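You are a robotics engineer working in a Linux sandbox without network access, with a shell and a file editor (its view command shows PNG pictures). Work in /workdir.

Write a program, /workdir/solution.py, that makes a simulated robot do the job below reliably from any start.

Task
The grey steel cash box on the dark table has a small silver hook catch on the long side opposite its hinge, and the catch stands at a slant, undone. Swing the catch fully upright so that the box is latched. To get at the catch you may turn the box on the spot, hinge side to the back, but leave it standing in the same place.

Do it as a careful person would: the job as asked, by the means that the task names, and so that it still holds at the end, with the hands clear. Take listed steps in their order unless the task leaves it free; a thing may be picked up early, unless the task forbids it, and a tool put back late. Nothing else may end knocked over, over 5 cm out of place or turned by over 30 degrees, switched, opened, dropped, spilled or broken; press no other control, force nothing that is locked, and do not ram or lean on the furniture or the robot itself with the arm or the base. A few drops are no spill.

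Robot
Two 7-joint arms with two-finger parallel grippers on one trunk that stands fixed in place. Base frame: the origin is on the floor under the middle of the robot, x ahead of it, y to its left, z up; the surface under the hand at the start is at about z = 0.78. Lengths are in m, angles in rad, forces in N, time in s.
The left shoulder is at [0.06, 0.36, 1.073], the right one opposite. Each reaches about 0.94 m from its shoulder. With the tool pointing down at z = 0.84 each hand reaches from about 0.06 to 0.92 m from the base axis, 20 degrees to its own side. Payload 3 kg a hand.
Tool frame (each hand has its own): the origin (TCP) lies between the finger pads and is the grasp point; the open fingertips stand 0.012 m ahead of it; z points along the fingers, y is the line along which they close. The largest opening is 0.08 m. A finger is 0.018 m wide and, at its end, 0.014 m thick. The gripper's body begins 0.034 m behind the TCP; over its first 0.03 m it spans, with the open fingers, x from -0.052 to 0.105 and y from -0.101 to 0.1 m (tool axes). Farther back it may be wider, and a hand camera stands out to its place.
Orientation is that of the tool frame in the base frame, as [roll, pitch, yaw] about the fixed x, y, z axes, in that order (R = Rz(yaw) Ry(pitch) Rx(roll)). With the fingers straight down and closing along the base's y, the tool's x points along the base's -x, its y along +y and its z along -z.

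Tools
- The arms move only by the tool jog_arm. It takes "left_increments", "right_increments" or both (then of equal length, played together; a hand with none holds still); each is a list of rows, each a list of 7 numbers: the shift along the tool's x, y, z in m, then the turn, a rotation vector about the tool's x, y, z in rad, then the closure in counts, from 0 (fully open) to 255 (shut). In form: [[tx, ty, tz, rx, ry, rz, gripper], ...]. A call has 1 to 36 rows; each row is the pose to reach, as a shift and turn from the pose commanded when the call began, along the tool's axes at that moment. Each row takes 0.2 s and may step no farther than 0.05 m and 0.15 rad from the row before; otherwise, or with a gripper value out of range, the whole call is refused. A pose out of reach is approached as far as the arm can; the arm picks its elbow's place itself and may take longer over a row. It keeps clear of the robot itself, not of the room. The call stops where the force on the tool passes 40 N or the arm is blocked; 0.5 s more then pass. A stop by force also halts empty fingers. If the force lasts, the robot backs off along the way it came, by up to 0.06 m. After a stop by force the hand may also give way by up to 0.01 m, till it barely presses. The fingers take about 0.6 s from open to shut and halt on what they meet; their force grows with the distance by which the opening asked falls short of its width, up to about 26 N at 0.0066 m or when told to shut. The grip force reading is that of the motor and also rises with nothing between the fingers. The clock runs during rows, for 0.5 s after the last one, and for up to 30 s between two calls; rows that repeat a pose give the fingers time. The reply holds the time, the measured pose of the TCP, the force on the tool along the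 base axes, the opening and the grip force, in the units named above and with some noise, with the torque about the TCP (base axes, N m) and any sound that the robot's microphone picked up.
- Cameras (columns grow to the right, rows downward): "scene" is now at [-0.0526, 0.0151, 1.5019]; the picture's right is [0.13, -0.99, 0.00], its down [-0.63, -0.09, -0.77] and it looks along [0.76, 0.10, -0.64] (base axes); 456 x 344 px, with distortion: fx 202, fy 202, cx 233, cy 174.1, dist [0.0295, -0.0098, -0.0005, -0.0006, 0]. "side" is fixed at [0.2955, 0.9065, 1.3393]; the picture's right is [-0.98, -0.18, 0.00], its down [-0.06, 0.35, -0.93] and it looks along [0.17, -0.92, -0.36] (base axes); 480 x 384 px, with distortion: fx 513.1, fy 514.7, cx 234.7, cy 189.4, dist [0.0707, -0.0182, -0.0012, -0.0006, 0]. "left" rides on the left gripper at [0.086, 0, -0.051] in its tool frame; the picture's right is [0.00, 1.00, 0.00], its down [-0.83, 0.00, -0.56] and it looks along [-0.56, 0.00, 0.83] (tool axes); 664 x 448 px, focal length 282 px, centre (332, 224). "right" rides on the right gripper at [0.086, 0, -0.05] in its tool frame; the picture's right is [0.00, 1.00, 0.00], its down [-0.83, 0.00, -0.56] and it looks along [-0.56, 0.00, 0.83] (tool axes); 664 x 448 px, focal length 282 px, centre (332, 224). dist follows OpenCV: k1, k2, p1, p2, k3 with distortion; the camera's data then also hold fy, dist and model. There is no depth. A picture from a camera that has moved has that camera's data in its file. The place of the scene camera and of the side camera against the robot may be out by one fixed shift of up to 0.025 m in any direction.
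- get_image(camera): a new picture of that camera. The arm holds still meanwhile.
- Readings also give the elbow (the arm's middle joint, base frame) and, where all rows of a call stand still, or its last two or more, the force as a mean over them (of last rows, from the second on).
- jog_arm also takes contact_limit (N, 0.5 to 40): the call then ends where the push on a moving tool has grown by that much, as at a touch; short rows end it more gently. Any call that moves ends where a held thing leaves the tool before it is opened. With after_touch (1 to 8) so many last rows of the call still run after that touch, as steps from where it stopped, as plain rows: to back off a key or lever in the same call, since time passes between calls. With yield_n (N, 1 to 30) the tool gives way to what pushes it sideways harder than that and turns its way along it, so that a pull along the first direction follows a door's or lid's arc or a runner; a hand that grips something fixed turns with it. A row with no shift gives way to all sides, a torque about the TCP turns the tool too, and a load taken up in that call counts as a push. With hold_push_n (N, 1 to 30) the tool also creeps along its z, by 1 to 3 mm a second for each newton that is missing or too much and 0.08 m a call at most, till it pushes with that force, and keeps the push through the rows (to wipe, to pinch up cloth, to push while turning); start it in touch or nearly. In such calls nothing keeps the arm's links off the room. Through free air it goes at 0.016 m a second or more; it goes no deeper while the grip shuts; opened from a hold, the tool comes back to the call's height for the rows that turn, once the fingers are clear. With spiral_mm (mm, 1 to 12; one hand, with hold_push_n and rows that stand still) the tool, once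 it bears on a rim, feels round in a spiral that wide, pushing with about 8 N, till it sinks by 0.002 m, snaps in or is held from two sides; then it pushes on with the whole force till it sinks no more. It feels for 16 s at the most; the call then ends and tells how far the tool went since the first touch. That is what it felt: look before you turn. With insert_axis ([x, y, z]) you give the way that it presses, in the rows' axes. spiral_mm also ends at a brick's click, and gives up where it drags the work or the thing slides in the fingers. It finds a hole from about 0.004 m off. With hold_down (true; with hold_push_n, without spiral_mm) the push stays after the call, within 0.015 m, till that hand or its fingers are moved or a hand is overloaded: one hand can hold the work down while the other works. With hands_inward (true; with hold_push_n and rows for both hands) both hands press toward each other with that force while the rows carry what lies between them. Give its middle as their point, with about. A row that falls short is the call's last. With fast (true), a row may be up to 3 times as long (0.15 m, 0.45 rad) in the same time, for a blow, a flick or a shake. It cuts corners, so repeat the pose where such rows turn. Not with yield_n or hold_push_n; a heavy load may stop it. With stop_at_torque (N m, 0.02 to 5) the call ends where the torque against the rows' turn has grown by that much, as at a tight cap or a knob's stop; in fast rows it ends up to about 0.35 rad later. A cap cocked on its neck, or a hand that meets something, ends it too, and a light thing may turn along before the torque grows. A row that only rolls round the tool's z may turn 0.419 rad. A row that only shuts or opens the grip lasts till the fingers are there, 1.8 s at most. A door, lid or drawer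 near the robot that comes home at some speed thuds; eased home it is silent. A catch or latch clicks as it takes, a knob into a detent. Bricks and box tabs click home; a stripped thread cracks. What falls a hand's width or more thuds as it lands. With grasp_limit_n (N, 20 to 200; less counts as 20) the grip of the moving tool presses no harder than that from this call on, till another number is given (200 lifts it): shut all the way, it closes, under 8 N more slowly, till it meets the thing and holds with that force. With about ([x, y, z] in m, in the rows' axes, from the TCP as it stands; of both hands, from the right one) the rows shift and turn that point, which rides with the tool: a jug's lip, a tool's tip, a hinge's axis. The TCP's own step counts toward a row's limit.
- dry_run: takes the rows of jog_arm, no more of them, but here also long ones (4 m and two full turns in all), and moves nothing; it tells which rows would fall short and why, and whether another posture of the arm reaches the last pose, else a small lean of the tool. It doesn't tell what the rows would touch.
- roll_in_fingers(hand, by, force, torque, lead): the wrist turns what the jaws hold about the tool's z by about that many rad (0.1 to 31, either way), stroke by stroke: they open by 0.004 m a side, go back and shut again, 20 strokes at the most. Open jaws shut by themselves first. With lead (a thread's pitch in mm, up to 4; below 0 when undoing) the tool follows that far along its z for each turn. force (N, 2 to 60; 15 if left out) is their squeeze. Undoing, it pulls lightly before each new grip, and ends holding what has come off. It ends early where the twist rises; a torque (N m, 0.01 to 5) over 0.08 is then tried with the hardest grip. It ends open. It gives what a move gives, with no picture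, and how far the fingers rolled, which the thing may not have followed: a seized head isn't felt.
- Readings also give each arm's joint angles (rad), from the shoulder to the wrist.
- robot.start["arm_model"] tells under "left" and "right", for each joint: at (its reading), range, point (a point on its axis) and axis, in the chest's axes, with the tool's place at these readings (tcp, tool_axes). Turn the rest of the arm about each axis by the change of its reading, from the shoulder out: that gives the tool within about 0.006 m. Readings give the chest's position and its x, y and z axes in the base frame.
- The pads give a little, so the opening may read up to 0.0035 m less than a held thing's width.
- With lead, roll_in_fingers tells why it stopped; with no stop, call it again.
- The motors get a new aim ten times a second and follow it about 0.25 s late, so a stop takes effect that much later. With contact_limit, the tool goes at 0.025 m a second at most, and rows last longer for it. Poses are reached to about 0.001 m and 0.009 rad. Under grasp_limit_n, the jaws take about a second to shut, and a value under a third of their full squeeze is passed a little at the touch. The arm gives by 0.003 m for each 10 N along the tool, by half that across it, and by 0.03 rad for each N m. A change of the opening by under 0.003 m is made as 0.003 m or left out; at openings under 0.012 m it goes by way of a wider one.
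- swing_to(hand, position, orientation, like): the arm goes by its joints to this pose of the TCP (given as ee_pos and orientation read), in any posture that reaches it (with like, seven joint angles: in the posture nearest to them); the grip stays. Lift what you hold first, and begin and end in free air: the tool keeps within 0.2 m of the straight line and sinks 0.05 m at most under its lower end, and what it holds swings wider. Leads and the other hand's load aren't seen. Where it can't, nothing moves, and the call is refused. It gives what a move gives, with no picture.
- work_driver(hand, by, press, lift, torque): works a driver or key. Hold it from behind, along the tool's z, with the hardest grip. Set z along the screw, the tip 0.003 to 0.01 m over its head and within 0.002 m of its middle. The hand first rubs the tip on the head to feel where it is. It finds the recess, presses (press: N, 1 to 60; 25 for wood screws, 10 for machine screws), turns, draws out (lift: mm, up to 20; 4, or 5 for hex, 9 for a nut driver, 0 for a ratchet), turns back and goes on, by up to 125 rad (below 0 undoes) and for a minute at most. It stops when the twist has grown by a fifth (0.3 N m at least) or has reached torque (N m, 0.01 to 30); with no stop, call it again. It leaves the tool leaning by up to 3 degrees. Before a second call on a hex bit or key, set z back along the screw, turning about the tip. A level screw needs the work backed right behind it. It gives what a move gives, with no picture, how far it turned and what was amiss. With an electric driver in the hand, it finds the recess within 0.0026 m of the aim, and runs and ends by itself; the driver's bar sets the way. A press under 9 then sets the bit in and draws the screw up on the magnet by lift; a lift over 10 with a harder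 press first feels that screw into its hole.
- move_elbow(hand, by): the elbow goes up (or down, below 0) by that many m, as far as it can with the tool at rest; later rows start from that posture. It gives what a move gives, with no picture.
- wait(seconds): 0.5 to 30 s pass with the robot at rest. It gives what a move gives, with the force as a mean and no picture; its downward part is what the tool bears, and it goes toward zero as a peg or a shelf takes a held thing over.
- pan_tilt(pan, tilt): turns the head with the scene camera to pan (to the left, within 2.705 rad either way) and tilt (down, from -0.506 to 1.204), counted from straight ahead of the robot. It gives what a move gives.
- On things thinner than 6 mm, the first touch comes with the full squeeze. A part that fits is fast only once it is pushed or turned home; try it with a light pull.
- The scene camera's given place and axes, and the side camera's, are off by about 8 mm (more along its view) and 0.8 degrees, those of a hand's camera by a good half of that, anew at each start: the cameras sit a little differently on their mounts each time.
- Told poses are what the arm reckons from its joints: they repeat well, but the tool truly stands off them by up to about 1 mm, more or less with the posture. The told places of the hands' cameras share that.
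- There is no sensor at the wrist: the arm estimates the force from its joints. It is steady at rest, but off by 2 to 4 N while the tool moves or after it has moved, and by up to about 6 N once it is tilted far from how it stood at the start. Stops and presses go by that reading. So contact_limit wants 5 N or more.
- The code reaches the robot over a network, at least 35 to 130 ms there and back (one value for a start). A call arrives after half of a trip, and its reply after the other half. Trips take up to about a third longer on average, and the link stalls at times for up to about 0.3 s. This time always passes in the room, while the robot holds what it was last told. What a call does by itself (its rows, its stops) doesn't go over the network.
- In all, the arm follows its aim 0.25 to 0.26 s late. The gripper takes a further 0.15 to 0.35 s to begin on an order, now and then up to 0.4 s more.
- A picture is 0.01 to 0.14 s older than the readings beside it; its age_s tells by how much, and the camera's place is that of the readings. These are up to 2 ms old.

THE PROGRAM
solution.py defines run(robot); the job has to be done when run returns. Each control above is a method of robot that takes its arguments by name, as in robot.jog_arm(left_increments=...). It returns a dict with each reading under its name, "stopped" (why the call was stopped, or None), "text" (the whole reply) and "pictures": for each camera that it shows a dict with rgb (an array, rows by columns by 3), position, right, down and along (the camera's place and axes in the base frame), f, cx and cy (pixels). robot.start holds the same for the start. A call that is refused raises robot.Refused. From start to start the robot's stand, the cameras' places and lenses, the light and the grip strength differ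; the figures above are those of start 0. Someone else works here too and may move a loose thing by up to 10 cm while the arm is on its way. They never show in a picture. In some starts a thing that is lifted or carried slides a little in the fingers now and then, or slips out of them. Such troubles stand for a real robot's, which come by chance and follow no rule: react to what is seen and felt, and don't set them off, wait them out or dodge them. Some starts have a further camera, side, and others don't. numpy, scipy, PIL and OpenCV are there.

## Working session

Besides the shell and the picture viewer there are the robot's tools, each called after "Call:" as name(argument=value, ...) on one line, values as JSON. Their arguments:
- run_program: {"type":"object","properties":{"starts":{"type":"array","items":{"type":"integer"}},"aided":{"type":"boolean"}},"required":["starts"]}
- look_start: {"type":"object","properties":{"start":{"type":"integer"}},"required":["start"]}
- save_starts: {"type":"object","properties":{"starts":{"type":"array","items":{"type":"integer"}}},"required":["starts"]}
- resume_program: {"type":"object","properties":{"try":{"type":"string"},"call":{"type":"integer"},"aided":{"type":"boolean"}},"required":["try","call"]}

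Start 0 reads:
time: 0.0
left_ee_pos: [0.6507, 0.1365, 1.0145]
left_orientation: [-3.141, 0.002, -3.141]
left_force: [0.0, 0.0, 0.0]
left_moment: [0.0, 0.0, 0.0]
left_grip_width: 0.08
left_grip_force: 0.1
left_joint angles: [0.293, 0.302, 0.075, 1.817, -0.026, 1.023, 0.379]
left_elbow: [0.2229, 0.304, 1.3501]
right_ee_pos: [0.6123, -0.3369, 1.0218]
right_orientation: [-3.142, 0.0, 3.142]
right_force: [0.0, 0.0, 0.0]
right_moment: [0.0, 0.0, 0.0]
right_grip_width: 0.08
right_grip_force: 0.0
right_joint angles: [0.045, 0.066, -0.003, 2.119, 0.0, 0.956, 0.042]
right_elbow: [0.1629, -0.356, 1.3832]
chest position: [0.0, -0.0, 1.073]
chest axes: [[1.0, -0.0002, 0.0], [0.0002, 1.0, 0.0], [0.0, 0.0, 1.0]]
head pan, tilt: [0.134, 0.695]
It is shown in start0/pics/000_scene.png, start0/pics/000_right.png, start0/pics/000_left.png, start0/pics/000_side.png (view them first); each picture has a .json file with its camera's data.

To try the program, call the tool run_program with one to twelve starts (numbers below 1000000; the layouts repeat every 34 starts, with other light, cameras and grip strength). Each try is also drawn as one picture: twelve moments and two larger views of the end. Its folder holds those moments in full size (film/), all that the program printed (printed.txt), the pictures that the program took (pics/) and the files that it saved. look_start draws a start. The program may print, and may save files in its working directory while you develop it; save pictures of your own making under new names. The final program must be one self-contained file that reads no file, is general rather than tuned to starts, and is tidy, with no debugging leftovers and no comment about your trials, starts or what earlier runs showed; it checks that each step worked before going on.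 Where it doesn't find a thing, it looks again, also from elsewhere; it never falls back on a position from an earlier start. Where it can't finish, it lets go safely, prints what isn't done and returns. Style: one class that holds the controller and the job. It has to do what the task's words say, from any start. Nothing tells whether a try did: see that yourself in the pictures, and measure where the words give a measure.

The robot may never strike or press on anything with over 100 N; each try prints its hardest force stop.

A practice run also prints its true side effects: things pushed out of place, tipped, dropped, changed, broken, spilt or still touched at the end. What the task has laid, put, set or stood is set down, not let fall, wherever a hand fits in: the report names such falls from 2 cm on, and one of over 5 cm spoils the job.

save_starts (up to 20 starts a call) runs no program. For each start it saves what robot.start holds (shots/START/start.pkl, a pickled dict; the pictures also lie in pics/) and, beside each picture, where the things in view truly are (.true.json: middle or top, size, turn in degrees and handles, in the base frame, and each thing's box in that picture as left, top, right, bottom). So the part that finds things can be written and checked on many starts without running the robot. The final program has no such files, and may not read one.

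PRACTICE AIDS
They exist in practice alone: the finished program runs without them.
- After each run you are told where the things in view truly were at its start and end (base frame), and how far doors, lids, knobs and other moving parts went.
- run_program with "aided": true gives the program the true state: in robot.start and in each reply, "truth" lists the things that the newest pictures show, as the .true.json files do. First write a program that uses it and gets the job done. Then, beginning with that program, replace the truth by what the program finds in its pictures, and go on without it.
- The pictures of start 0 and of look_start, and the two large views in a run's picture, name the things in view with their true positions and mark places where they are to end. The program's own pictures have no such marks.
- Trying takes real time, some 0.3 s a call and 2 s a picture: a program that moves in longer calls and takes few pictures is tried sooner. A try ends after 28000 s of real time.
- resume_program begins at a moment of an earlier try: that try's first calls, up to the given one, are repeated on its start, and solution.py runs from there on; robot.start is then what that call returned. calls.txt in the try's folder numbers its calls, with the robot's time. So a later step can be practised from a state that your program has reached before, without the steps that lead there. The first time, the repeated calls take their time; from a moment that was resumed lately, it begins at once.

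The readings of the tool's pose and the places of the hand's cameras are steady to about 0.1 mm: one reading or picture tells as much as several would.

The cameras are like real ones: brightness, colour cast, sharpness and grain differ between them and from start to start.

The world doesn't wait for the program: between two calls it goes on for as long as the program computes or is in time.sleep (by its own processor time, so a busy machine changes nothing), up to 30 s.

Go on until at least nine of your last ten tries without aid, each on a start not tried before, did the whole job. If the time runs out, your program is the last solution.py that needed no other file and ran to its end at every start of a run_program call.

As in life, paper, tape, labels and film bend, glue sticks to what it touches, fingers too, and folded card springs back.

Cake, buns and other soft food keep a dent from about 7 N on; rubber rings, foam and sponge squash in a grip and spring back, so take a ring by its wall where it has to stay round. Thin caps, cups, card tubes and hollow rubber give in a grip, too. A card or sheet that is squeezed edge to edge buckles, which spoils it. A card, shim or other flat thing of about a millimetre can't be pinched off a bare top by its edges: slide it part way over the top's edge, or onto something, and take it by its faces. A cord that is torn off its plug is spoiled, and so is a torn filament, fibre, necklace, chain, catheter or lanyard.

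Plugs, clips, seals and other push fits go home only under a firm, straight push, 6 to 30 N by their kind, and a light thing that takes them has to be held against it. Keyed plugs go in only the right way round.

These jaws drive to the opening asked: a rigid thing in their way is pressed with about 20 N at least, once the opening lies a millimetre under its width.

```bash
cd /workdir; ls -laR . | head -50; for f in start0/pics/*.json; do echo $f; cat $f; echo; done; nproc; free -g; python3 -V; pip list 2>/dev/null
```

```text
.:
total 16
drwxr-xr-x  4 agent agent 4096 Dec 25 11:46 .
drwxr-xr-x 22 root  root  4096 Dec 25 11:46 ..
drwxr-xr-x  2 agent agent 4096 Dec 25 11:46 pics
drwxr-xr-x  3 agent agent 4096 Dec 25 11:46 start0

./pics:
total 8
drwxr-xr-x 2 agent agent 4096 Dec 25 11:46 .
drwxr-xr-x 4 agent agent 4096 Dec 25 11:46 ..

./start0:
total 12
drwxr-xr-x 3 agent agent 4096 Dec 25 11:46 .
drwxr-xr-x 4 agent agent 4096 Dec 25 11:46 ..
drwxr-xr-x 2 agent agent 4096 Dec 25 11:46 pics

./start0/pics:
total 1112
drwxr-xr-x 2 agent agent   4096 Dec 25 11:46 .
drwxr-xr-x 3 agent agent   4096 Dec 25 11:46 ..
-rw-r--r-- 1 agent agent    197 Jan  1  1970 000_left.json
-rw-r--r-- 1 agent agent 324195 Jan  1  1970 000_left.png
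-rw-r--r-- 1 agent agent    197 Jan  1  1970 000_right.json
-rw-r--r-- 1 agent agent 328834 Jan  1  1970 000_right.png
-rw-r--r-- 1 agent agent    278 Jan  1  1970 000_scene.json
-rw-r--r-- 1 agent agent 198287 Jan  1  1970 000_scene.png
-rw-r--r-- 1 agent agent    279 Jan  1  1970 000_side.json
-rw-r--r-- 1 agent agent 250269 Jan  1  1970 000_side.png
start0/pics/000_left.json
{"position": [0.5647, 0.1369, 1.0646], "right": [-0.0001, 1.0, -0.0005], "down": [0.8253, 0.0004, 0.5647], "along": [0.5647, -0.0004, -0.8253], "f": 281.8, "cx": 332.0, "cy": 224.0, "age_s": 0.084}
start0/pics/000_right.json
{"position": [0.5261, -0.3367, 1.072], "right": [0.0004, 1.0, -0.0001], "down": [0.8264, -0.0002, 0.5631], "along": [0.5631, -0.0003, -0.8264], "f": 281.8, "cx": 332.0, "cy": 224.0, "age_s": 0.091}
start0/pics/000_scene.json
{"position": [-0.0526, 0.0151, 1.5019], "right": [0.1336, -0.991, 0.0], "down": [-0.6342, -0.0855, -0.7684], "along": [0.7615, 0.1027, -0.6399], "f": 202.0, "cx": 233.0, "cy": 174.1, "fy": 202.0, "dist": [0.0295, -0.0098, -0.0005, -0.0006, 0], "model": "radial", "age_s": 0.089}
start0/pics/000_side.json
{"position": [0.2955, 0.9065, 1.3393], "right": [-0.9842, -0.1769, 0.0], "down": [-0.0629, 0.3499, -0.9347], "along": [0.1653, -0.9199, -0.3555], "f": 513.1, "cx": 234.7, "cy": 189.4, "fy": 514.7, "dist": [0.0707, -0.0182, -0.0012, -0.0006, 0], "model": "radial", "age_s": 0.113}
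2
               total        used        free      shared  buff/cache   available
Mem:               3           0           3           0           0           3
Swap:              0           0           0
Python 3.13.15
```

View /workdir/start0/pics/000_scene.png

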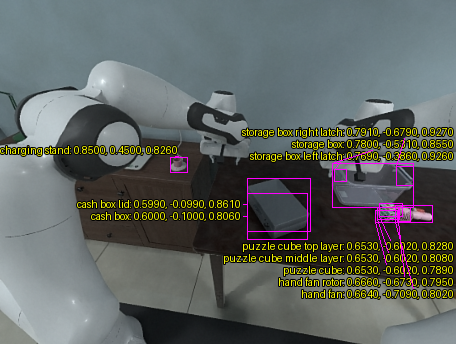

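View /workdir/start0/pics/000_right.png

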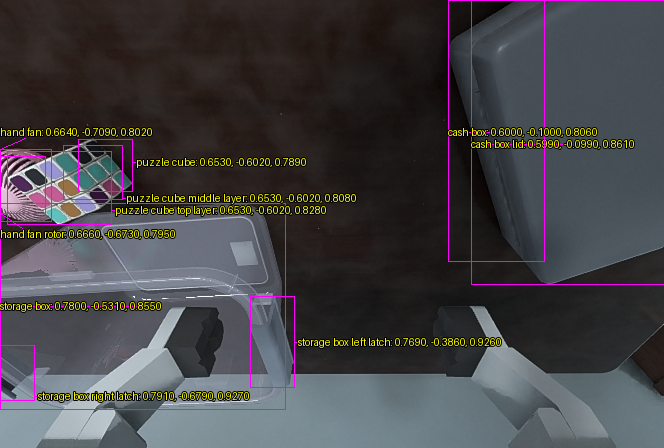

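View /workdir/start0/pics/000_left.png

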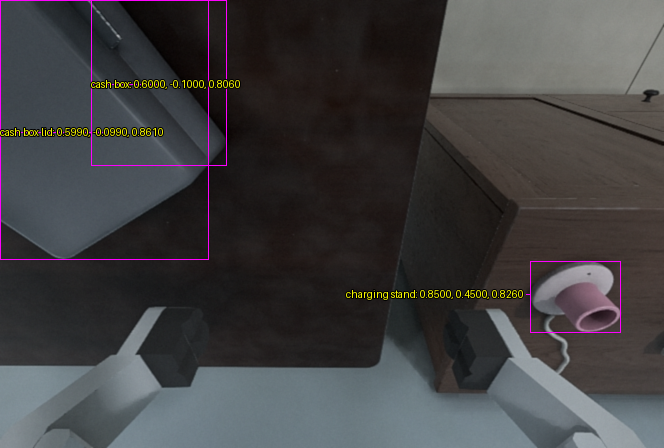

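View /workdir/start0/pics/000_side.png

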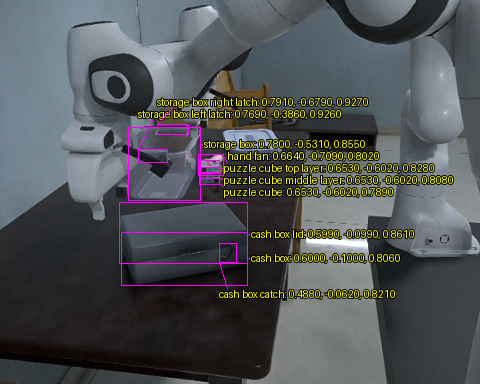

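Call:
save_starts(starts=[0,1,2,3,4,5,6,7,8,9,10,11,12,13,14,15,16,17,18,19])

```text
shots/0: start.pkl, pics/000_scene.true.json, pics/000_right.true.json, pics/000_left.true.json, pics/000_side.true.json
shots/1: start.pkl, pics/000_scene.true.json, pics/000_right.true.json, pics/000_left.true.json, pics/000_side.true.json
shots/2: start.pkl, pics/000_scene.true.json, pics/000_right.true.json, pics/000_left.true.json, pics/000_side.true.json
shots/3: start.pkl, pics/000_scene.true.json, pics/000_right.true.json, pics/000_left.true.json, pics/000_side.true.json
shots/4: start.pkl, pics/000_scene.true.json, pics/000_right.true.json, pics/000_left.true.json, pics/000_side.true.json
shots/5: start.pkl, pics/000_scene.true.json, pics/000_right.true.json, pics/000_left.true.json, pics/000_side.true.json
shots/6: start.pkl, pics/000_scene.true.json, pics/000_right.true.json, pics/000_left.true.json, pics/000_side.true.json
shots/7: start.pkl, pics/000_scene.true.json, pics/000_right.true.json, pics/000_left.true.json, pics/000_side.true.json
shots/8: start.pkl, pics/000_scene.true.json, pics/000_right.true.json, pics/000_left.true.json, pics/000_side.true.json
shots/9: start.pkl, pics/000_scene.true.json, pics/000_right.true.json, pics/000_left.true.json, pics/000_side.true.json
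shots/10: start.pkl, pics/000_scene.true.json, pics/000_right.true.json, pics/000_left.true.json, pics/000_side.true.json
shots/11: start.pkl, pics/000_scene.true.json, pics/000_right.true.json, pics/000_left.true.json, pics/000_side.true.json
shots/12: start.pkl, pics/000_scene.true.json, pics/000_right.true.json, pics/000_left.true.json, pics/000_side.true.json
shots/13: start.pkl, pics/000_scene.true.json, pics/000_right.true.json, pics/000_left.true.json, pics/000_side.true.json
shots/14: start.pkl, pics/000_scene.true.json, pics/000_right.true.json, pics/000_left.true.json, pics/000_side.true.json
shots/15: start.pkl, pics/000_scene.true.json, pics/000_right.true.json, pics/000_left.true.json, pics/000_side.true.json
shots/16: start.pkl, pics/000_scene.true.json, pics/000_right.true.json, pics/000_left.true.json, pics/000_side.true.json
shots/17: start.pkl, pics/000_scene.true.json, pics/000_right.true.json, pics/000_left.true.json, pics/000_side.true.json
shots/18: start.pkl, pics/000_scene.true.json, pics/000_right.true.json, pics/000_left.true.json, pics/000_side.true.json
shots/19: start.pkl, pics/000_scene.true.json, pics/000_right.true.json, pics/000_left.true.json, pics/000_side.true.json
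```

```bash
cd /workdir; ls -R shots | head -40; cat shots/0/pics/*side.true.json; python3 -c "import numpy, scipy, cv2, PIL; print(numpy.__version__, scipy.__version__, cv2.__version__, PIL.__version__)"; python3 -c "import matplotlib"
```

```text
shots:
0
1
10
11
12
13
14
15
16
17
18
19
2
3
4
5
6
7
8
9

shots/0:
pics
start.pkl

shots/0/pics:
000_left.json
000_left.png
000_left.true.json
000_right.json
000_right.png
000_right.true.json
000_scene.json
000_scene.png
000_scene.true.json
000_side.json
000_side.png
000_side.true.json

{"time_s": 0.0, "things": [{"name": "cash box catch", "centre": [0.488, -0.062, 0.821], "handles": [[0.477, -0.068, 0.831]], "moves": "turns", "axis": [0.5, -0.87, 0.0], "pivot": [0.499, -0.055, 0.812], "now": 42.0, "shut_open": [0.0, 80.0], "box": [219, 243, 236, 262]}, {"name": "storage box left latch", "centre": [0.769, -0.386, 0.926], "handles": [[0.769, -0.383, 0.934]], "moves": "turns", "axis": [-1.0, -0.08, 0.0], "pivot": [0.769, -0.383, 0.91], "now": -0.0, "shut_open": [0.0, 120.0], "box": [138, 149, 167, 162]}, {"name": "cash box lid", "centre": [0.599, -0.099, 0.861], "handles": [[0.554, -0.02, 0.838]], "moves": "turns", "axis": [0.87, 0.5, 0.0], "pivot": [0.643, -0.175, 0.833], "now": -0.0, "shut_open": [0.0, 105.0], "box": [119, 202, 247, 263]}, {"name": "storage box", "centre": [0.78, -0.531, 0.855], "size": [0.282, 0.2, 0.15], "yaw": -86.0, "tilt": 0, "foot_top_z": [0.78, 0.93], "box": [128, 127, 200, 200]}, {"name": "cash box", "centre": [0.6, -0.1, 0.806], "size": [0.25, 0.17, 0.053], "yaw": -150.0, "tilt": 0, "foot_top_z": [0.78, 0.833], "box": [121, 232, 247, 285]}, {"name": "puzzle cube top layer", "centre": [0.653, -0.602, 0.828], "handles": [[0.653, -0.602, 0.827]], "moves": "turns", "axis": [0.0, 0.0, 1.0], "pivot": [0.653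, -0.602, 0.827], "now": 0.0, "shut_open": [0.0, 360.0], "box": [199, 160, 219, 172]}, {"name": "puzzle cube middle layer", "centre": [0.653, -0.602, 0.808], "handles": [[0.653, -0.602, 0.808]], "moves": "turns", "axis": [0.0, 0.0, 1.0], "pivot": [0.653, -0.602, 0.808], "now": 0.0, "shut_open": [0.0, 360.0], "box": [199, 167, 219, 178]}, {"name": "puzzle cube", "centre": [0.653, -0.602, 0.789], "size": [0.057, 0.057, 0.019], "yaw": -69.0, "tilt": 0, "foot_top_z": [0.78, 0.799], "box": [199, 173, 219, 184]}, {"name": "storage box right latch", "centre": [0.791, -0.679, 0.927], "handles": [[0.792, -0.683, 0.934]], "moves": "turns", "axis": [1.0, 0.08, 0.0], "pivot": [0.791, -0.678, 0.91], "now": 11.0, "shut_open": [0.0, 120.0], "box": [157, 124, 188, 134]}, {"name": "hand fan rotor", "centre": [0.666, -0.673, 0.795], "moves": "turns", "axis": [0.0, 0.0, 1.0], "pivot": [0.666, -0.673, 0.795], "now": 0.0, "shut_open": [0.0, 360.0]}, {"name": "charging stand", "centre": [0.85, 0.45, 0.826], "size": [0.094, 0.093, 0.052], "yaw": -90.0, "tilt": 0, "foot_top_z": [0.8, 0.852]}, {"name": "hand fan", "centre": [0.664, -0.709, 0.802], "size": [0.151, 0.078, 0.044], "yaw": -93.0, "tilt": 0, "foot_top_z": [0.78, 0.824], "box": [198, 154, 223, 175]}]}2.3.5 1.16.1 4.12.0 12.3.0Traceback (most recent call last):
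  File "<string>", line 1, in <module>
    import matplotlib
ModuleNotFoundError: No module named 'matplotlib'
```

Call:
save_starts(starts=[20,21,22,23,24,25,26,27,28,29,30,31,32,33,34,35,36,37,38,39])

```text
shots/20: start.pkl, pics/000_scene.true.json, pics/000_right.true.json, pics/000_left.true.json, pics/000_side.true.json
shots/21: start.pkl, pics/000_scene.true.json, pics/000_right.true.json, pics/000_left.true.json, pics/000_side.true.json
shots/22: start.pkl, pics/000_scene.true.json, pics/000_right.true.json, pics/000_left.true.json, pics/000_side.true.json
shots/23: start.pkl, pics/000_scene.true.json, pics/000_right.true.json, pics/000_left.true.json, pics/000_side.true.json
shots/24: start.pkl, pics/000_scene.true.json, pics/000_right.true.json, pics/000_left.true.json, pics/000_side.true.json
shots/25: start.pkl, pics/000_scene.true.json, pics/000_right.true.json, pics/000_left.true.json, pics/000_side.true.json
shots/26: start.pkl, pics/000_scene.true.json, pics/000_right.true.json, pics/000_left.true.json, pics/000_side.true.json
shots/27: start.pkl, pics/000_scene.true.json, pics/000_right.true.json, pics/000_left.true.json, pics/000_side.true.json
shots/28: start.pkl, pics/000_scene.true.json, pics/000_right.true.json, pics/000_left.true.json, pics/000_side.true.json
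shots/29: start.pkl, pics/000_scene.true.json, pics/000_right.true.json, pics/000_left.true.json, pics/000_side.true.json
shots/30: start.pkl, pics/000_scene.true.json, pics/000_right.true.json, pics/000_left.true.json, pics/000_side.true.json
shots/31: start.pkl, pics/000_scene.true.json, pics/000_right.true.json, pics/000_left.true.json, pics/000_side.true.json
shots/32: start.pkl, pics/000_scene.true.json, pics/000_right.true.json, pics/000_left.true.json, pics/000_side.true.json
shots/33: start.pkl, pics/000_scene.true.json, pics/000_right.true.json, pics/000_left.true.json, pics/000_side.true.json
shots/34: start.pkl, pics/000_scene.true.json, pics/000_right.true.json, pics/000_left.true.json, pics/000_side.true.json
shots/35: start.pkl, pics/000_scene.true.json, pics/000_right.true.json, pics/000_left.true.json, pics/000_side.true.json
shots/36: start.pkl, pics/000_scene.true.json, pics/000_right.true.json, pics/000_left.true.json, pics/000_side.true.json
shots/37: start.pkl, pics/000_scene.true.json, pics/000_right.true.json, pics/000_left.true.json, pics/000_side.true.json
shots/38: start.pkl, pics/000_scene.true.json, pics/000_right.true.json, pics/000_left.true.json, pics/000_side.true.json
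shots/39: start.pkl, pics/000_scene.true.json, pics/000_right.true.json, pics/000_left.true.json, pics/000_side.true.json
```

```bash
cd /workdir; cat > tab.py <<'E'
import pickle,json,glob,numpy as np,sys
for s in sorted(int(p.split('/')[1]) for p in glob.glob('shots/*')):
    st=pickle.load(open(f'shots/{s}/start.pkl','rb'))
    T={}
    for f in glob.glob(f'shots/{s}/pics/*.true.json'):
        for t in json.load(open(f))['things']: T[t['name']]=t
    b=T.get('cash box');c=T.get('cash box catch');l=T.get('cash box lid')
    print(s,list(st['pictures']),b and (b['centre'],b['size'],b['yaw'],b['foot_top_z']),'lid',l and (l['centre'],l['pivot'],l['now']),c and (c['pivot'],c['handles'],c['axis'],c['now'],c['shut_open']))
    print('     L',st['left_ee_pos'],'R',st['right_ee_pos'],[ (k,v['centre']) for k,v in T.items() if 'size' in v and not k.startswith('cash')])
E
python3 tab.py; python3 -c "
import pickle
st=pickle.load(open('/workdir/shots/0/start.pkl','rb'))
for k,v in st.items():
    if k=='pictures':
        for c,p in v.items(): print(c,{a:(b if a!='rgb' else b.shape) for a,b in p.items()})
    else: print(k,repr(v))
"
```

```text
0 ['scene', 'right', 'left', 'side'] ([0.6, -0.1, 0.806], [0.25, 0.17, 0.053], -150.0, [0.78, 0.833]) lid ([0.599, -0.099, 0.861], [0.643, -0.175, 0.833], -0.0) ([0.499, -0.055, 0.812], [[0.477, -0.068, 0.831]], [0.5, -0.87, 0.0], 42.0, [0.0, 80.0])
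     L [0.6507, 0.1365, 1.0145] R [0.6123, -0.3369, 1.0218] [('storage box', [0.78, -0.531, 0.855]), ('puzzle cube', [0.653, -0.602, 0.789]), ('charging stand', [0.85, 0.45, 0.826]), ('hand fan', [0.664, -0.709, 0.802])]
1 ['scene', 'right', 'left', 'side'] ([0.55, -0.05, 0.806], [0.25, 0.17, 0.053], -150.0, [0.78, 0.833]) lid ([0.55, -0.049, 0.861], [0.593, -0.125, 0.833], -0.0) ([0.449, -0.005, 0.812], [[0.427, -0.018, 0.831]], [0.5, -0.87, 0.0], 42.0, [0.0, 80.0])
     L [0.4676, 0.2168, 1.0531] R [0.6357, -0.2901, 0.9897] [('storage box', [0.73, -0.481, 0.855]), ('puzzle cube', [0.603, -0.552, 0.789]), ('hand fan', [0.614, -0.659, 0.802])]
2 ['scene', 'right', 'left', 'side'] ([0.6, -0.05, 0.806], [0.25, 0.17, 0.053], -150.0, [0.78, 0.833]) lid ([0.6, -0.049, 0.861], [0.643, -0.125, 0.833], -0.0) ([0.499, -0.005, 0.812], [[0.477, -0.018, 0.831]], [0.5, -0.87, 0.0], 42.0, [0.0, 80.0])
     L [0.4939, 0.1917, 1.0363] R [0.4872, -0.2103, 1.0553] [('storage box', [0.78, -0.481, 0.855])]
3 ['scene', 'right', 'left', 'side'] ([0.6, -0.1, 0.806], [0.25, 0.17, 0.053], -150.0, [0.78, 0.833]) lid ([0.599, -0.099, 0.861], [0.643, -0.175, 0.833], -0.0) ([0.499, -0.055, 0.812], [[0.477, -0.068, 0.831]], [0.5, -0.87, 0.0], 42.0, [0.0, 80.0])
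     L [0.6453, 0.1631, 1.064] R [0.5245, -0.3129, 1.0168] [('storage box', [0.78, -0.531, 0.855]), ('puzzle cube', [0.653, -0.602, 0.789]), ('charging stand', [0.85, 0.45, 0.826])]
4 ['scene', 'right', 'left', 'side'] ([0.55, -0.05, 0.806], [0.25, 0.17, 0.053], -150.0, [0.78, 0.833]) lid ([0.55, -0.049, 0.861], [0.593, -0.124, 0.833], -0.0) ([0.449, -0.005, 0.812], [[0.427, -0.018, 0.831]], [0.5, -0.87, 0.0], 42.0, [0.0, 80.0])
     L [0.6599, 0.2101, 1.0153] R [0.4789, -0.2042, 1.046] [('charging stand', [0.8, 0.5, 0.826]), ('storage box', [0.73, -0.481, 0.855]), ('puzzle cube', [0.603, -0.552, 0.789])]
5 ['scene', 'right', 'left', 'side'] ([0.6, -0.05, 0.806], [0.25, 0.17, 0.053], -150.0, [0.78, 0.833]) lid ([0.6, -0.049, 0.861], [0.643, -0.125, 0.833], -0.0) ([0.499, -0.005, 0.812], [[0.477, -0.018, 0.831]], [0.5, -0.87, 0.0], 42.0, [0.0, 80.0])
     L [0.5726, 0.2715, 0.9988] R [0.5511, -0.2548, 0.9895] [('storage box', [0.78, -0.481, 0.855]), ('puzzle cube', [0.653, -0.552, 0.789]), ('charging stand', [0.85, 0.5, 0.826])]
6 ['scene', 'right', 'left', 'side'] ([0.6, -0.1, 0.806], [0.25, 0.17, 0.053], -150.0, [0.78, 0.833]) lid ([0.6, -0.099, 0.861], [0.643, -0.174, 0.833], -0.0) ([0.499, -0.055, 0.812], [[0.477, -0.068, 0.831]], [0.5, -0.87, 0.0], 42.0, [0.0, 80.0])
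     L [0.6167, 0.1208, 1.0397] R [0.5547, -0.2897, 1.0233] [('storage box', [0.78, -0.531, 0.855]), ('puzzle cube', [0.653, -0.602, 0.789])]
7 ['scene', 'right', 'left', 'side'] ([0.55, -0.05, 0.806], [0.25, 0.17, 0.053], -150.0, [0.78, 0.833]) lid ([0.55, -0.049, 0.861], [0.593, -0.125, 0.833], -0.0) ([0.449, -0.005, 0.812], [[0.427, -0.018, 0.831]], [0.5, -0.87, 0.0], 42.0, [0.0, 80.0])
     L [0.5624, 0.178, 1.0071] R [0.5587, -0.2693, 1.0493] [('storage box', [0.73, -0.481, 0.855]), ('puzzle cube', [0.603, -0.552, 0.789]), ('charging stand', [0.8, 0.5, 0.826])]
8 ['scene', 'right', 'left', 'side'] ([0.6, -0.05, 0.806], [0.25, 0.17, 0.053], -150.0, [0.78, 0.833]) lid ([0.6, -0.049, 0.861], [0.643, -0.124, 0.833], -0.0) ([0.499, -0.005, 0.812], [[0.477, -0.018, 0.831]], [0.5, -0.87, 0.0], 42.0, [0.0, 80.0])
     L [0.6247, 0.2314, 1.0504] R [0.5616, -0.3247, 1.0536] [('storage box', [0.78, -0.481, 0.855]), ('puzzle cube', [0.653, -0.552, 0.789]), ('charging stand', [0.85, 0.5, 0.826]), ('hand fan', [0.665, -0.659, 0.802])]
9 ['scene', 'right', 'left', 'side'] ([0.6, -0.1, 0.806], [0.25, 0.17, 0.053], -150.0, [0.78, 0.833]) lid ([0.599, -0.099, 0.861], [0.643, -0.175, 0.833], -0.0) ([0.499, -0.055, 0.812], [[0.477, -0.068, 0.831]], [0.5, -0.87, 0.0], 42.0, [0.0, 80.0])
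     L [0.5884, 0.1793, 1.0518] R [0.4293, -0.2814, 0.9979] [('puzzle cube', [0.653, -0.602, 0.789]), ('charging stand', [0.85, 0.45, 0.826])]
10 ['scene', 'right', 'left', 'side'] ([0.55, -0.05, 0.806], [0.25, 0.17, 0.053], -150.0, [0.78, 0.833]) lid ([0.55, -0.049, 0.861], [0.593, -0.125, 0.833], -0.0) ([0.449, -0.005, 0.812], [[0.427, -0.018, 0.831]], [0.5, -0.87, 0.0], 42.0, [0.0, 80.0])
     L [0.616, 0.2293, 0.9806] R [0.5335, -0.2219, 1.0445] [('charging stand', [0.8, 0.5, 0.826]), ('storage box', [0.73, -0.481, 0.855]), ('puzzle cube', [0.603, -0.552, 0.789])]
11 ['scene', 'right', 'left', 'side'] ([0.6, -0.05, 0.806], [0.25, 0.17, 0.053], -150.0, [0.78, 0.833]) lid ([0.6, -0.049, 0.861], [0.643, -0.125, 0.833], -0.0) ([0.499, -0.005, 0.812], [[0.477, -0.018, 0.831]], [0.5, -0.87, 0.0], 42.0, [0.0, 80.0])
     L [0.559, 0.2102, 1.0386] R [0.5483, -0.2253, 0.9762] [('storage box', [0.78, -0.481, 0.855]), ('puzzle cube', [0.653, -0.552, 0.789])]
12 ['scene', 'right', 'left', 'side'] ([0.6, -0.1, 0.806], [0.25, 0.17, 0.053], -150.0, [0.78, 0.833]) lid ([0.599, -0.099, 0.861], [0.643, -0.175, 0.833], -0.0) ([0.499, -0.055, 0.812], [[0.477, -0.068, 0.831]], [0.5, -0.87, 0.0], 42.0, [0.0, 80.0])
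     L [0.6387, 0.1228, 1.017] R [0.4798, -0.3271, 1.0601] [('storage box', [0.78, -0.531, 0.855]), ('puzzle cube', [0.653, -0.602, 0.789]), ('charging stand', [0.85, 0.45, 0.826])]
13 ['scene', 'right', 'left', 'side'] ([0.55, -0.05, 0.806], [0.25, 0.17, 0.053], -150.0, [0.78, 0.833]) lid ([0.55, -0.049, 0.861], [0.593, -0.125, 0.833], -0.0) ([0.449, -0.005, 0.812], [[0.427, -0.018, 0.831]], [0.5, -0.87, 0.0], 42.0, [0.0, 80.0])
     L [0.57, 0.1622, 1.007] R [0.4708, -0.2587, 1.0174] [('storage box', [0.73, -0.481, 0.855]), ('puzzle cube', [0.603, -0.552, 0.789])]
14 ['scene', 'right', 'left', 'side'] ([0.6, -0.05, 0.806], [0.25, 0.17, 0.053], -150.0, [0.78, 0.833]) lid ([0.6, -0.049, 0.861], [0.643, -0.125, 0.833], -0.0) ([0.499, -0.005, 0.812], [[0.477, -0.018, 0.831]], [0.5, -0.87, 0.0], 42.0, [0.0, 80.0])
     L [0.557, 0.2049, 1.062] R [0.4717, -0.2419, 1.0325] [('storage box', [0.78, -0.481, 0.855]), ('puzzle cube', [0.653, -0.552, 0.789])]
15 ['scene', 'right', 'left', 'side'] ([0.6, -0.1, 0.806], [0.25, 0.17, 0.053], -150.0, [0.78, 0.833]) lid ([0.599, -0.099, 0.861], [0.643, -0.175, 0.833], -0.0) ([0.499, -0.055, 0.812], [[0.477, -0.068, 0.831]], [0.5, -0.87, 0.0], 42.0, [0.0, 80.0])
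     L [0.6023, 0.1781, 1.0155] R [0.4855, -0.3143, 1.0408] [('storage box', [0.78, -0.531, 0.855]), ('puzzle cube', [0.653, -0.602, 0.789]), ('charging stand', [0.85, 0.45, 0.826])]
16 ['scene', 'right', 'left', 'side'] ([0.55, -0.05, 0.806], [0.25, 0.17, 0.053], -150.0, [0.78, 0.833]) lid ([0.55, -0.049, 0.861], [0.593, -0.125, 0.833], -0.0) ([0.449, -0.005, 0.812], [[0.427, -0.018, 0.831]], [0.5, -0.87, 0.0], 42.0, [0.0, 80.0])
     L [0.5197, 0.2495, 1.0659] R [0.6512, -0.2459, 0.9781] [('storage box', [0.73, -0.481, 0.855]), ('puzzle cube', [0.603, -0.552, 0.789])]
17 ['scene', 'right', 'left', 'side'] ([0.6, -0.05, 0.806], [0.25, 0.17, 0.053], -150.0, [0.78, 0.833]) lid ([0.6, -0.049, 0.861], [0.643, -0.125, 0.833], -0.0) ([0.499, -0.005, 0.812], [[0.477, -0.018, 0.831]], [0.5, -0.87, 0.0], 42.0, [0.0, 80.0])
     L [0.6388, 0.236, 1.074] R [0.4753, -0.2361, 1.0233] [('storage box', [0.78, -0.481, 0.855]), ('charging stand', [0.85, 0.5, 0.826]), ('puzzle cube', [0.653, -0.552, 0.789])]
18 ['scene', 'right', 'left', 'side'] ([0.6, -0.1, 0.806], [0.25, 0.17, 0.053], -150.0, [0.78, 0.833]) lid ([0.599, -0.099, 0.861], [0.643, -0.175, 0.833], -0.0) ([0.499, -0.055, 0.812], [[0.477, -0.068, 0.831]], [0.5, -0.87, 0.0], 42.0, [0.0, 80.0])
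     L [0.5576, 0.1479, 1.0457] R [0.4783, -0.2946, 1.0658] [('storage box', [0.78, -0.531, 0.855]), ('puzzle cube', [0.653, -0.602, 0.789])]
19 ['scene', 'right', 'left', 'side'] ([0.55, -0.05, 0.806], [0.25, 0.17, 0.053], -150.0, [0.78, 0.833]) lid ([0.55, -0.049, 0.861], [0.593, -0.125, 0.833], -0.0) ([0.449, -0.005, 0.812], [[0.427, -0.018, 0.831]], [0.5, -0.87, 0.0], 42.0, [0.0, 80.0])
     L [0.6078, 0.1789, 0.9802] R [0.6133, -0.3262, 1.0335] [('storage box', [0.73, -0.481, 0.855]), ('puzzle cube', [0.603, -0.552, 0.789]), ('hand fan', [0.614, -0.659, 0.802]), ('charging stand', [0.8, 0.5, 0.826])]
20 ['scene', 'right', 'left', 'side'] ([0.6, -0.05, 0.806], [0.25, 0.17, 0.053], -150.0, [0.78, 0.833]) lid ([0.6, -0.049, 0.861], [0.643, -0.125, 0.833], -0.0) ([0.499, -0.005, 0.812], [[0.477, -0.018, 0.831]], [0.5, -0.87, 0.0], 42.0, [0.0, 80.0])
     L [0.5147, 0.1515, 1.0419] R [0.4809, -0.2407, 0.9873] [('storage box', [0.78, -0.481, 0.855]), ('puzzle cube', [0.653, -0.552, 0.789])]
21 ['scene', 'right', 'left', 'side'] ([0.6, -0.1, 0.806], [0.25, 0.17, 0.053], -150.0, [0.78, 0.833]) lid ([0.599, -0.099, 0.861], [0.643, -0.175, 0.833], -0.0) ([0.499, -0.055, 0.812], [[0.477, -0.068, 0.831]], [0.5, -0.87, 0.0], 42.0, [0.0, 80.0])
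     L [0.5111, 0.1007, 1.0343] R [0.5551, -0.2824, 0.9817] [('storage box', [0.78, -0.531, 0.855]), ('puzzle cube', [0.653, -0.602, 0.789])]
22 ['scene', 'right', 'left', 'side'] ([0.55, -0.05, 0.806], [0.25, 0.17, 0.053], -150.0, [0.78, 0.833]) lid ([0.55, -0.049, 0.861], [0.593, -0.124, 0.833], -0.0) ([0.449, -0.005, 0.812], [[0.427, -0.018, 0.831]], [0.5, -0.87, 0.0], 42.0, [0.0, 80.0])
     L [0.485, 0.2067, 1.0539] R [0.5632, -0.2891, 1.0361] [('storage box', [0.73, -0.481, 0.855]), ('puzzle cube', [0.603, -0.552, 0.789]), ('hand fan', [0.615, -0.659, 0.802])]
23 ['scene', 'right', 'left', 'side'] ([0.6, -0.05, 0.806], [0.25, 0.17, 0.053], -150.0, [0.78, 0.833]) lid ([0.6, -0.049, 0.861], [0.643, -0.125, 0.833], -0.0) ([0.499, -0.005, 0.812], [[0.477, -0.018, 0.831]], [0.5, -0.87, 0.0], 42.0, [0.0, 80.0])
     L [0.4933, 0.1772, 1.0454] R [0.5761, -0.2601, 1.0277] [('storage box', [0.78, -0.481, 0.855]), ('puzzle cube', [0.653, -0.552, 0.789])]
24 ['scene', 'right', 'left', 'side'] ([0.6, -0.1, 0.806], [0.25, 0.17, 0.053], -150.0, [0.78, 0.833]) lid ([0.599, -0.099, 0.861], [0.643, -0.175, 0.833], -0.0) ([0.499, -0.055, 0.812], [[0.477, -0.068, 0.831]], [0.5, -0.87, 0.0], 42.0, [0.0, 80.0])
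     L [0.592, 0.2292, 0.9932] R [0.4974, -0.3054, 1.0025] [('charging stand', [0.85, 0.45, 0.826]), ('storage box', [0.78, -0.531, 0.855]), ('puzzle cube', [0.653, -0.602, 0.789])]
25 ['scene', 'right', 'left', 'side'] ([0.55, -0.05, 0.806], [0.25, 0.17, 0.053], -150.0, [0.78, 0.833]) lid ([0.55, -0.049, 0.861], [0.593, -0.125, 0.833], -0.0) ([0.449, -0.005, 0.812], [[0.427, -0.018, 0.831]], [0.5, -0.87, 0.0], 42.0, [0.0, 80.0])
     L [0.5157, 0.1723, 1.0421] R [0.5662, -0.3142, 0.9824] [('storage box', [0.73, -0.481, 0.855]), ('puzzle cube', [0.603, -0.552, 0.789]), ('hand fan', [0.614, -0.659, 0.802])]
26 ['scene', 'right', 'left', 'side'] ([0.6, -0.05, 0.806], [0.25, 0.17, 0.053], -150.0, [0.78, 0.833]) lid ([0.6, -0.049, 0.861], [0.643, -0.125, 0.833], -0.0) ([0.499, -0.005, 0.812], [[0.477, -0.018, 0.831]], [0.5, -0.87, 0.0], 42.0, [0.0, 80.0])
     L [0.4974, 0.1846, 0.9838] R [0.6104, -0.2572, 1.0601] [('storage box', [0.78, -0.481, 0.855]), ('puzzle cube', [0.653, -0.552, 0.789])]
27 ['scene', 'right', 'left', 'side'] ([0.55, -0.05, 0.806], [0.25, 0.17, 0.053], -150.0, [0.78, 0.833]) lid ([0.55, -0.049, 0.861], [0.593, -0.124, 0.833], -0.0) ([0.449, -0.005, 0.812], [[0.427, -0.018, 0.831]], [0.5, -0.87, 0.0], 42.0, [0.0, 80.0])
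     L [0.5032, 0.1874, 0.9989] R [0.4969, -0.2512, 0.9941] [('storage box', [0.73, -0.481, 0.855]), ('puzzle cube', [0.603, -0.552, 0.789])]
28 ['scene', 'right', 'left', 'side'] ([0.6, -0.05, 0.806], [0.25, 0.17, 0.053], -150.0, [0.78, 0.833]) lid ([0.6, -0.049, 0.861], [0.643, -0.125, 0.833], -0.0) ([0.499, -0.005, 0.812], [[0.477, -0.018, 0.831]], [0.5, -0.87, 0.0], 42.0, [0.0, 80.0])
     L [0.5677, 0.2467, 1.0381] R [0.4983, -0.2658, 0.9985] [('storage box', [0.78, -0.481, 0.855]), ('puzzle cube', [0.653, -0.552, 0.789]), ('charging stand', [0.85, 0.5, 0.826])]
29 ['scene', 'right', 'left', 'side'] ([0.55, -0.05, 0.806], [0.25, 0.17, 0.053], -150.0, [0.78, 0.833]) lid ([0.55, -0.049, 0.861], [0.593, -0.125, 0.833], -0.0) ([0.449, -0.005, 0.812], [[0.427, -0.018, 0.831]], [0.5, -0.87, 0.0], 42.0, [0.0, 80.0])
     L [0.5826, 0.1912, 1.066] R [0.5632, -0.2371, 1.0683] [('storage box', [0.73, -0.481, 0.855]), ('puzzle cube', [0.603, -0.552, 0.789])]
30 ['scene', 'right', 'left', 'side'] ([0.6, -0.05, 0.806], [0.25, 0.17, 0.053], -150.0, [0.78, 0.833]) lid ([0.6, -0.049, 0.861], [0.643, -0.125, 0.833], -0.0) ([0.499, -0.005, 0.812], [[0.477, -0.018, 0.831]], [0.5, -0.87, 0.0], 42.0, [0.0, 80.0])
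     L [0.6221, 0.2603, 0.9925] R [0.5589, -0.2185, 1.0467] [('charging stand', [0.85, 0.5, 0.826]), ('storage box', [0.78, -0.481, 0.855]), ('puzzle cube', [0.653, -0.552, 0.789])]
31 ['scene', 'right', 'left', 'side'] ([0.6, -0.05, 0.806], [0.25, 0.17, 0.053], -150.0, [0.78, 0.833]) lid ([0.6, -0.049, 0.861], [0.643, -0.124, 0.833], -0.0) ([0.499, -0.005, 0.812], [[0.477, -0.018, 0.831]], [0.5, -0.87, 0.0], 42.0, [0.0, 80.0])
     L [0.6242, 0.2907, 0.9907] R [0.4767, -0.2759, 1.0193] [('charging stand', [0.85, 0.5, 0.826]), ('puzzle cube', [0.653, -0.552, 0.789]), ('storage box', [0.78, -0.481, 0.855])]
32 ['scene', 'right', 'left', 'side'] ([0.6, -0.05, 0.806], [0.25, 0.17, 0.053], -150.0, [0.78, 0.833]) lid ([0.6, -0.049, 0.861], [0.643, -0.125, 0.833], -0.0) ([0.499, -0.005, 0.812], [[0.477, -0.018, 0.831]], [0.5, -0.87, 0.0], 42.0, [0.0, 80.0])
     L [0.5631, 0.2078, 1.0654] R [0.6049, -0.3319, 1.0786] [('storage box', [0.78, -0.481, 0.855]), ('puzzle cube', [0.653, -0.552, 0.789]), ('hand fan', [0.664, -0.659, 0.802])]
33 ['scene', 'right', 'left', 'side'] ([0.6, -0.05, 0.806], [0.25, 0.17, 0.053], -150.0, [0.78, 0.833]) lid ([0.6, -0.049, 0.861], [0.643, -0.125, 0.833], -0.0) ([0.499, -0.005, 0.812], [[0.477, -0.018, 0.831]], [0.5, -0.87, 0.0], 42.0, [0.0, 80.0])
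     L [0.5152, 0.1832, 0.9824] R [0.5701, -0.2739, 1.0329] [('storage box', [0.78, -0.481, 0.855]), ('puzzle cube', [0.653, -0.552, 0.789])]
34 ['scene', 'right', 'left', 'side'] ([0.6, -0.1, 0.806], [0.25, 0.17, 0.053], -150.0, [0.78, 0.833]) lid ([0.599, -0.099, 0.861], [0.643, -0.175, 0.833], -0.0) ([0.499, -0.055, 0.812], [[0.477, -0.068, 0.831]], [0.5, -0.87, 0.0], 42.0, [0.0, 80.0])
     L [0.5973, 0.1539, 1.0837] R [0.5577, -0.3851, 0.991] [('storage box', [0.78, -0.531, 0.855]), ('puzzle cube', [0.653, -0.602, 0.789]), ('hand fan', [0.664, -0.709, 0.802])]
35 ['scene', 'right', 'left', 'side'] ([0.55, -0.05, 0.806], [0.25, 0.17, 0.053], -150.0, [0.78, 0.833]) lid ([0.55, -0.049, 0.861], [0.593, -0.125, 0.833], -0.0) ([0.449, -0.005, 0.812], [[0.427, -0.018, 0.831]], [0.5, -0.87, 0.0], 42.0, [0.0, 80.0])
     L [0.5636, 0.2493, 1.0461] R [0.5623, -0.2693, 1.0597] [('storage box', [0.73, -0.481, 0.855]), ('puzzle cube', [0.603, -0.552, 0.789]), ('charging stand', [0.8, 0.5, 0.826])]
36 ['scene', 'right', 'left', 'side'] ([0.6, -0.05, 0.806], [0.25, 0.17, 0.053], -150.0, [0.78, 0.833]) lid ([0.6, -0.049, 0.861], [0.643, -0.125, 0.833], -0.0) ([0.499, -0.005, 0.812], [[0.477, -0.018, 0.831]], [0.5, -0.87, 0.0], 42.0, [0.0, 80.0])
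     L [0.4934, 0.2345, 1.0223] R [0.5129, -0.2092, 1.016] [('storage box', [0.78, -0.481, 0.855]), ('puzzle cube', [0.653, -0.552, 0.789])]
37 ['scene', 'right', 'left', 'side'] ([0.6, -0.1, 0.806], [0.25, 0.17, 0.053], -150.0, [0.78, 0.833]) lid ([0.599, -0.099, 0.861], [0.643, -0.175, 0.833], -0.0) ([0.499, -0.055, 0.812], [[0.477, -0.068, 0.831]], [0.5, -0.87, 0.0], 42.0, [0.0, 80.0])
     L [0.568, 0.1812, 1.0823] R [0.4729, -0.265, 0.9971] [('storage box', [0.78, -0.531, 0.855]), ('puzzle cube', [0.653, -0.602, 0.789])]
38 ['scene', 'right', 'left', 'side'] ([0.55, -0.05, 0.806], [0.25, 0.17, 0.053], -150.0, [0.78, 0.833]) lid ([0.55, -0.049, 0.861], [0.593, -0.125, 0.833], -0.0) ([0.449, -0.005, 0.812], [[0.427, -0.018, 0.831]], [0.5, -0.87, 0.0], 42.0, [0.0, 80.0])
     L [0.4913, 0.1904, 1.0427] R [0.5212, -0.2718, 1.0788] [('storage box', [0.73, -0.481, 0.855]), ('puzzle cube', [0.603, -0.552, 0.789])]
39 ['scene', 'right', 'left', 'side'] ([0.6, -0.05, 0.806], [0.25, 0.17, 0.053], -150.0, [0.78, 0.833]) lid ([0.6, -0.049, 0.861], [0.643, -0.125, 0.833], -0.0) ([0.499, -0.005, 0.812], [[0.477, -0.018, 0.831]], [0.5, -0.87, 0.0], 42.0, [0.0, 80.0])
     L [0.65, 0.2427, 1.0359] R [0.4756, -0.2628, 0.9818] [('puzzle cube', [0.653, -0.552, 0.789]), ('charging stand', [0.85, 0.5, 0.826]), ('storage box', [0.78, -0.481, 0.855])]
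stopped None
text 'time: 0.0\nleft_ee_pos: [0.6507, 0.1365, 1.0145]\nleft_orientation: [-3.141, 0.002, -3.141]\nleft_force: [0.0, 0.0, 0.0]\nleft_moment: [0.0, 0.0, 0.0]\nleft_grip_width: 0.08\nleft_grip_force: 0.1\nleft_joint angles: [0.293, 0.302, 0.075, 1.817, -0.026, 1.023, 0.379]\nleft_elbow: [0.2229, 0.304, 1.3501]\nright_ee_pos: [0.6123, -0.3369, 1.0218]\nright_orientation: [-3.142, 0.0, 3.142]\nright_force: [0.0, 0.0, 0.0]\nright_moment: [0.0, 0.0, 0.0]\nright_grip_width: 0.08\nright_grip_force: 0.0\nright_joint angles: [0.045, 0.066, -0.003, 2.119, 0.0, 0.956, 0.042]\nright_elbow: [0.1629, -0.356, 1.3832]\nchest position: [0.0, -0.0, 1.073]\nchest axes: [[1.0, -0.0002, 0.0], [0.0002, 1.0, 0.0], [0.0, 0.0, 1.0]]\nhead pan, tilt: [0.134, 0.695]'
time 0.0
left_ee_pos [0.6507, 0.1365, 1.0145]
left_orientation [-3.141, 0.002, -3.141]
left_force [0.0, 0.0, 0.0]
left_moment [0.0, 0.0, 0.0]
left_grip_width 0.08
left_grip_force 0.1
left_joint angles [0.293, 0.302, 0.075, 1.817, -0.026, 1.023, 0.379]
left_elbow [0.2229, 0.304, 1.3501]
right_ee_pos [0.6123, -0.3369, 1.0218]
right_orientation [-3.142, 0.0, 3.142]
right_force [0.0, 0.0, 0.0]
right_moment [0.0, 0.0, 0.0]
right_grip_width 0.08
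right_grip_force 0.0
right_joint angles [0.045, 0.066, -0.003, 2.119, 0.0, 0.956, 0.042]
right_elbow [0.1629, -0.356, 1.3832]
chest position [0.0, -0.0, 1.073]
chest axes [[1.0, -0.0002, 0.0], [0.0002, 1.0, 0.0], [0.0, 0.0, 1.0]]
head pan, tilt [0.134, 0.695]
scene {'position': array([-0.0526,  0.0151,  1.5019]), 'right': array([ 0.1336, -0.991 ,  0.    ]), 'down': array([-0.6342, -0.0855, -0.7684]), 'along': array([ 0.7615,  0.1027, -0.6399]), 'f': 202.0, 'cx': 233.0, 'cy': 174.1, 'fy': 202.0, 'dist': array([ 0.0295, -0.0098, -0.0005, -0.0006,  0.    ]), 'model': 'radial', 'age_s': 0.089, 'rgb': (344, 456, 3)}
right {'position': array([ 0.5261, -0.3367,  1.072 ]), 'right': array([ 4.e-04,  1.e+00, -1.e-04]), 'down': array([ 8.264e-01, -2.000e-04,  5.631e-01]), 'along': array([ 5.631e-01, -3.000e-04, -8.264e-01]), 'f': 281.8, 'cx': 332.0, 'cy': 224.0, 'age_s': 0.091, 'rgb': (448, 664, 3)}
left {'position': array([0.5647, 0.1369, 1.0646]), 'right': array([-1.e-04,  1.e+00, -5.e-04]), 'down': array([8.253e-01, 4.000e-04, 5.647e-01]), 'along': array([ 5.647e-01, -4.000e-04, -8.253e-01]), 'f': 281.8, 'cx': 332.0, 'cy': 224.0, 'age_s': 0.084, 'rgb': (448, 664, 3)}
side {'position': array([0.2955, 0.9065, 1.3393]), 'right': array([-0.9842, -0.1769,  0.    ]), 'down': array([-0.0629,  0.3499, -0.9347]), 'along': array([ 0.1653, -0.9199, -0.3555]), 'f': 513.1, 'cx': 234.7, 'cy': 189.4, 'fy': 514.7, 'dist': array([ 0.0707, -0.0182, -0.0012, -0.0006,  0.    ]), 'model': 'radial', 'age_s': 0.113, 'rgb': (384, 480, 3)}
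arm_model {'left': {'at': [0.29304, 0.30142, 0.0754, 1.81636, -0.02635, 1.02364, 0.37821], 'range': [[-2.86234, 2.86234], [-1.72788, 1.72788], [-2.86234, 2.86234], [0.10472, 3.03687], [-2.86234, 2.86234], [-0.57596, 3.12414], [-3.64774, 2.07694]], 'point': [[0.06, 0.36, 0.0], [0.06, 0.36, 0.0], [0.1498, 0.3329, 0.3018], [0.2232, 0.3043, 0.2773], [0.5687, 0.1691, 0.1484], [0.5687, 0.1691, 0.1484], [0.6506, 0.1366, 0.0415]], 'axis': [[0.0, 0.0, -1.0], [0.2889, 0.9574, 0.0], [-0.2843, 0.0858, -0.9549], [0.3569, 0.9339, -0.0224], [-0.7941, 0.3159, 0.5193], [0.3697, 0.9291, 0.0001], [-0.0012, 0.0003, 1.0]], 'slides': [False, False, False, False, False, False, False], 'tcp': [0.6508, 0.1365, -0.0585], 'tool_axes': [[-1.0, 0.0005, -0.0012], [0.0005, 1.0, -0.0003], [0.0012, -0.0003, -1.0]]}, 'right': {'at': [0.04503, 0.06685, -0.00314, 2.11813, 0.0, 0.95731, 0.04224], 'range': [[-2.86234, 2.86234], [-1.72788, 1.72788], [-2.86234, 2.86234], [0.10472, 3.03687], [-2.86234, 2.86234], [-0.57596, 3.12414], [-3.64774, 2.07694]], 'point': [[0.06, -0.36, 0.0], [0.06, -0.36, 0.0], [0.0811, -0.3591, 0.3153], [0.1633, -0.3556, 0.3098], [0.5244, -0.3405, 0.156], [0.5244, -0.3405, 0.156], [0.6122, -0.3368, 0.0489]], 'axis': [[0.0, 0.0, 1.0], [-0.045, 0.999, 0.0], [0.0666, 0.003, 0.9978], [-0.042, 0.9991, -0.0002], [0.8166, 0.0342, -0.5762], [-0.0419, 0.9991, -0.0001], [-0.0005, -0.0002, -1.0]], 'slides': [False, False, False, False, False, False, False], 'tcp': [0.6122, -0.3368, -0.0511], 'tool_axes': [[-1.0, 0.0003, 0.0005], [0.0003, 1.0, -0.0002], [-0.0005, -0.0002, -1.0]]}}
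```

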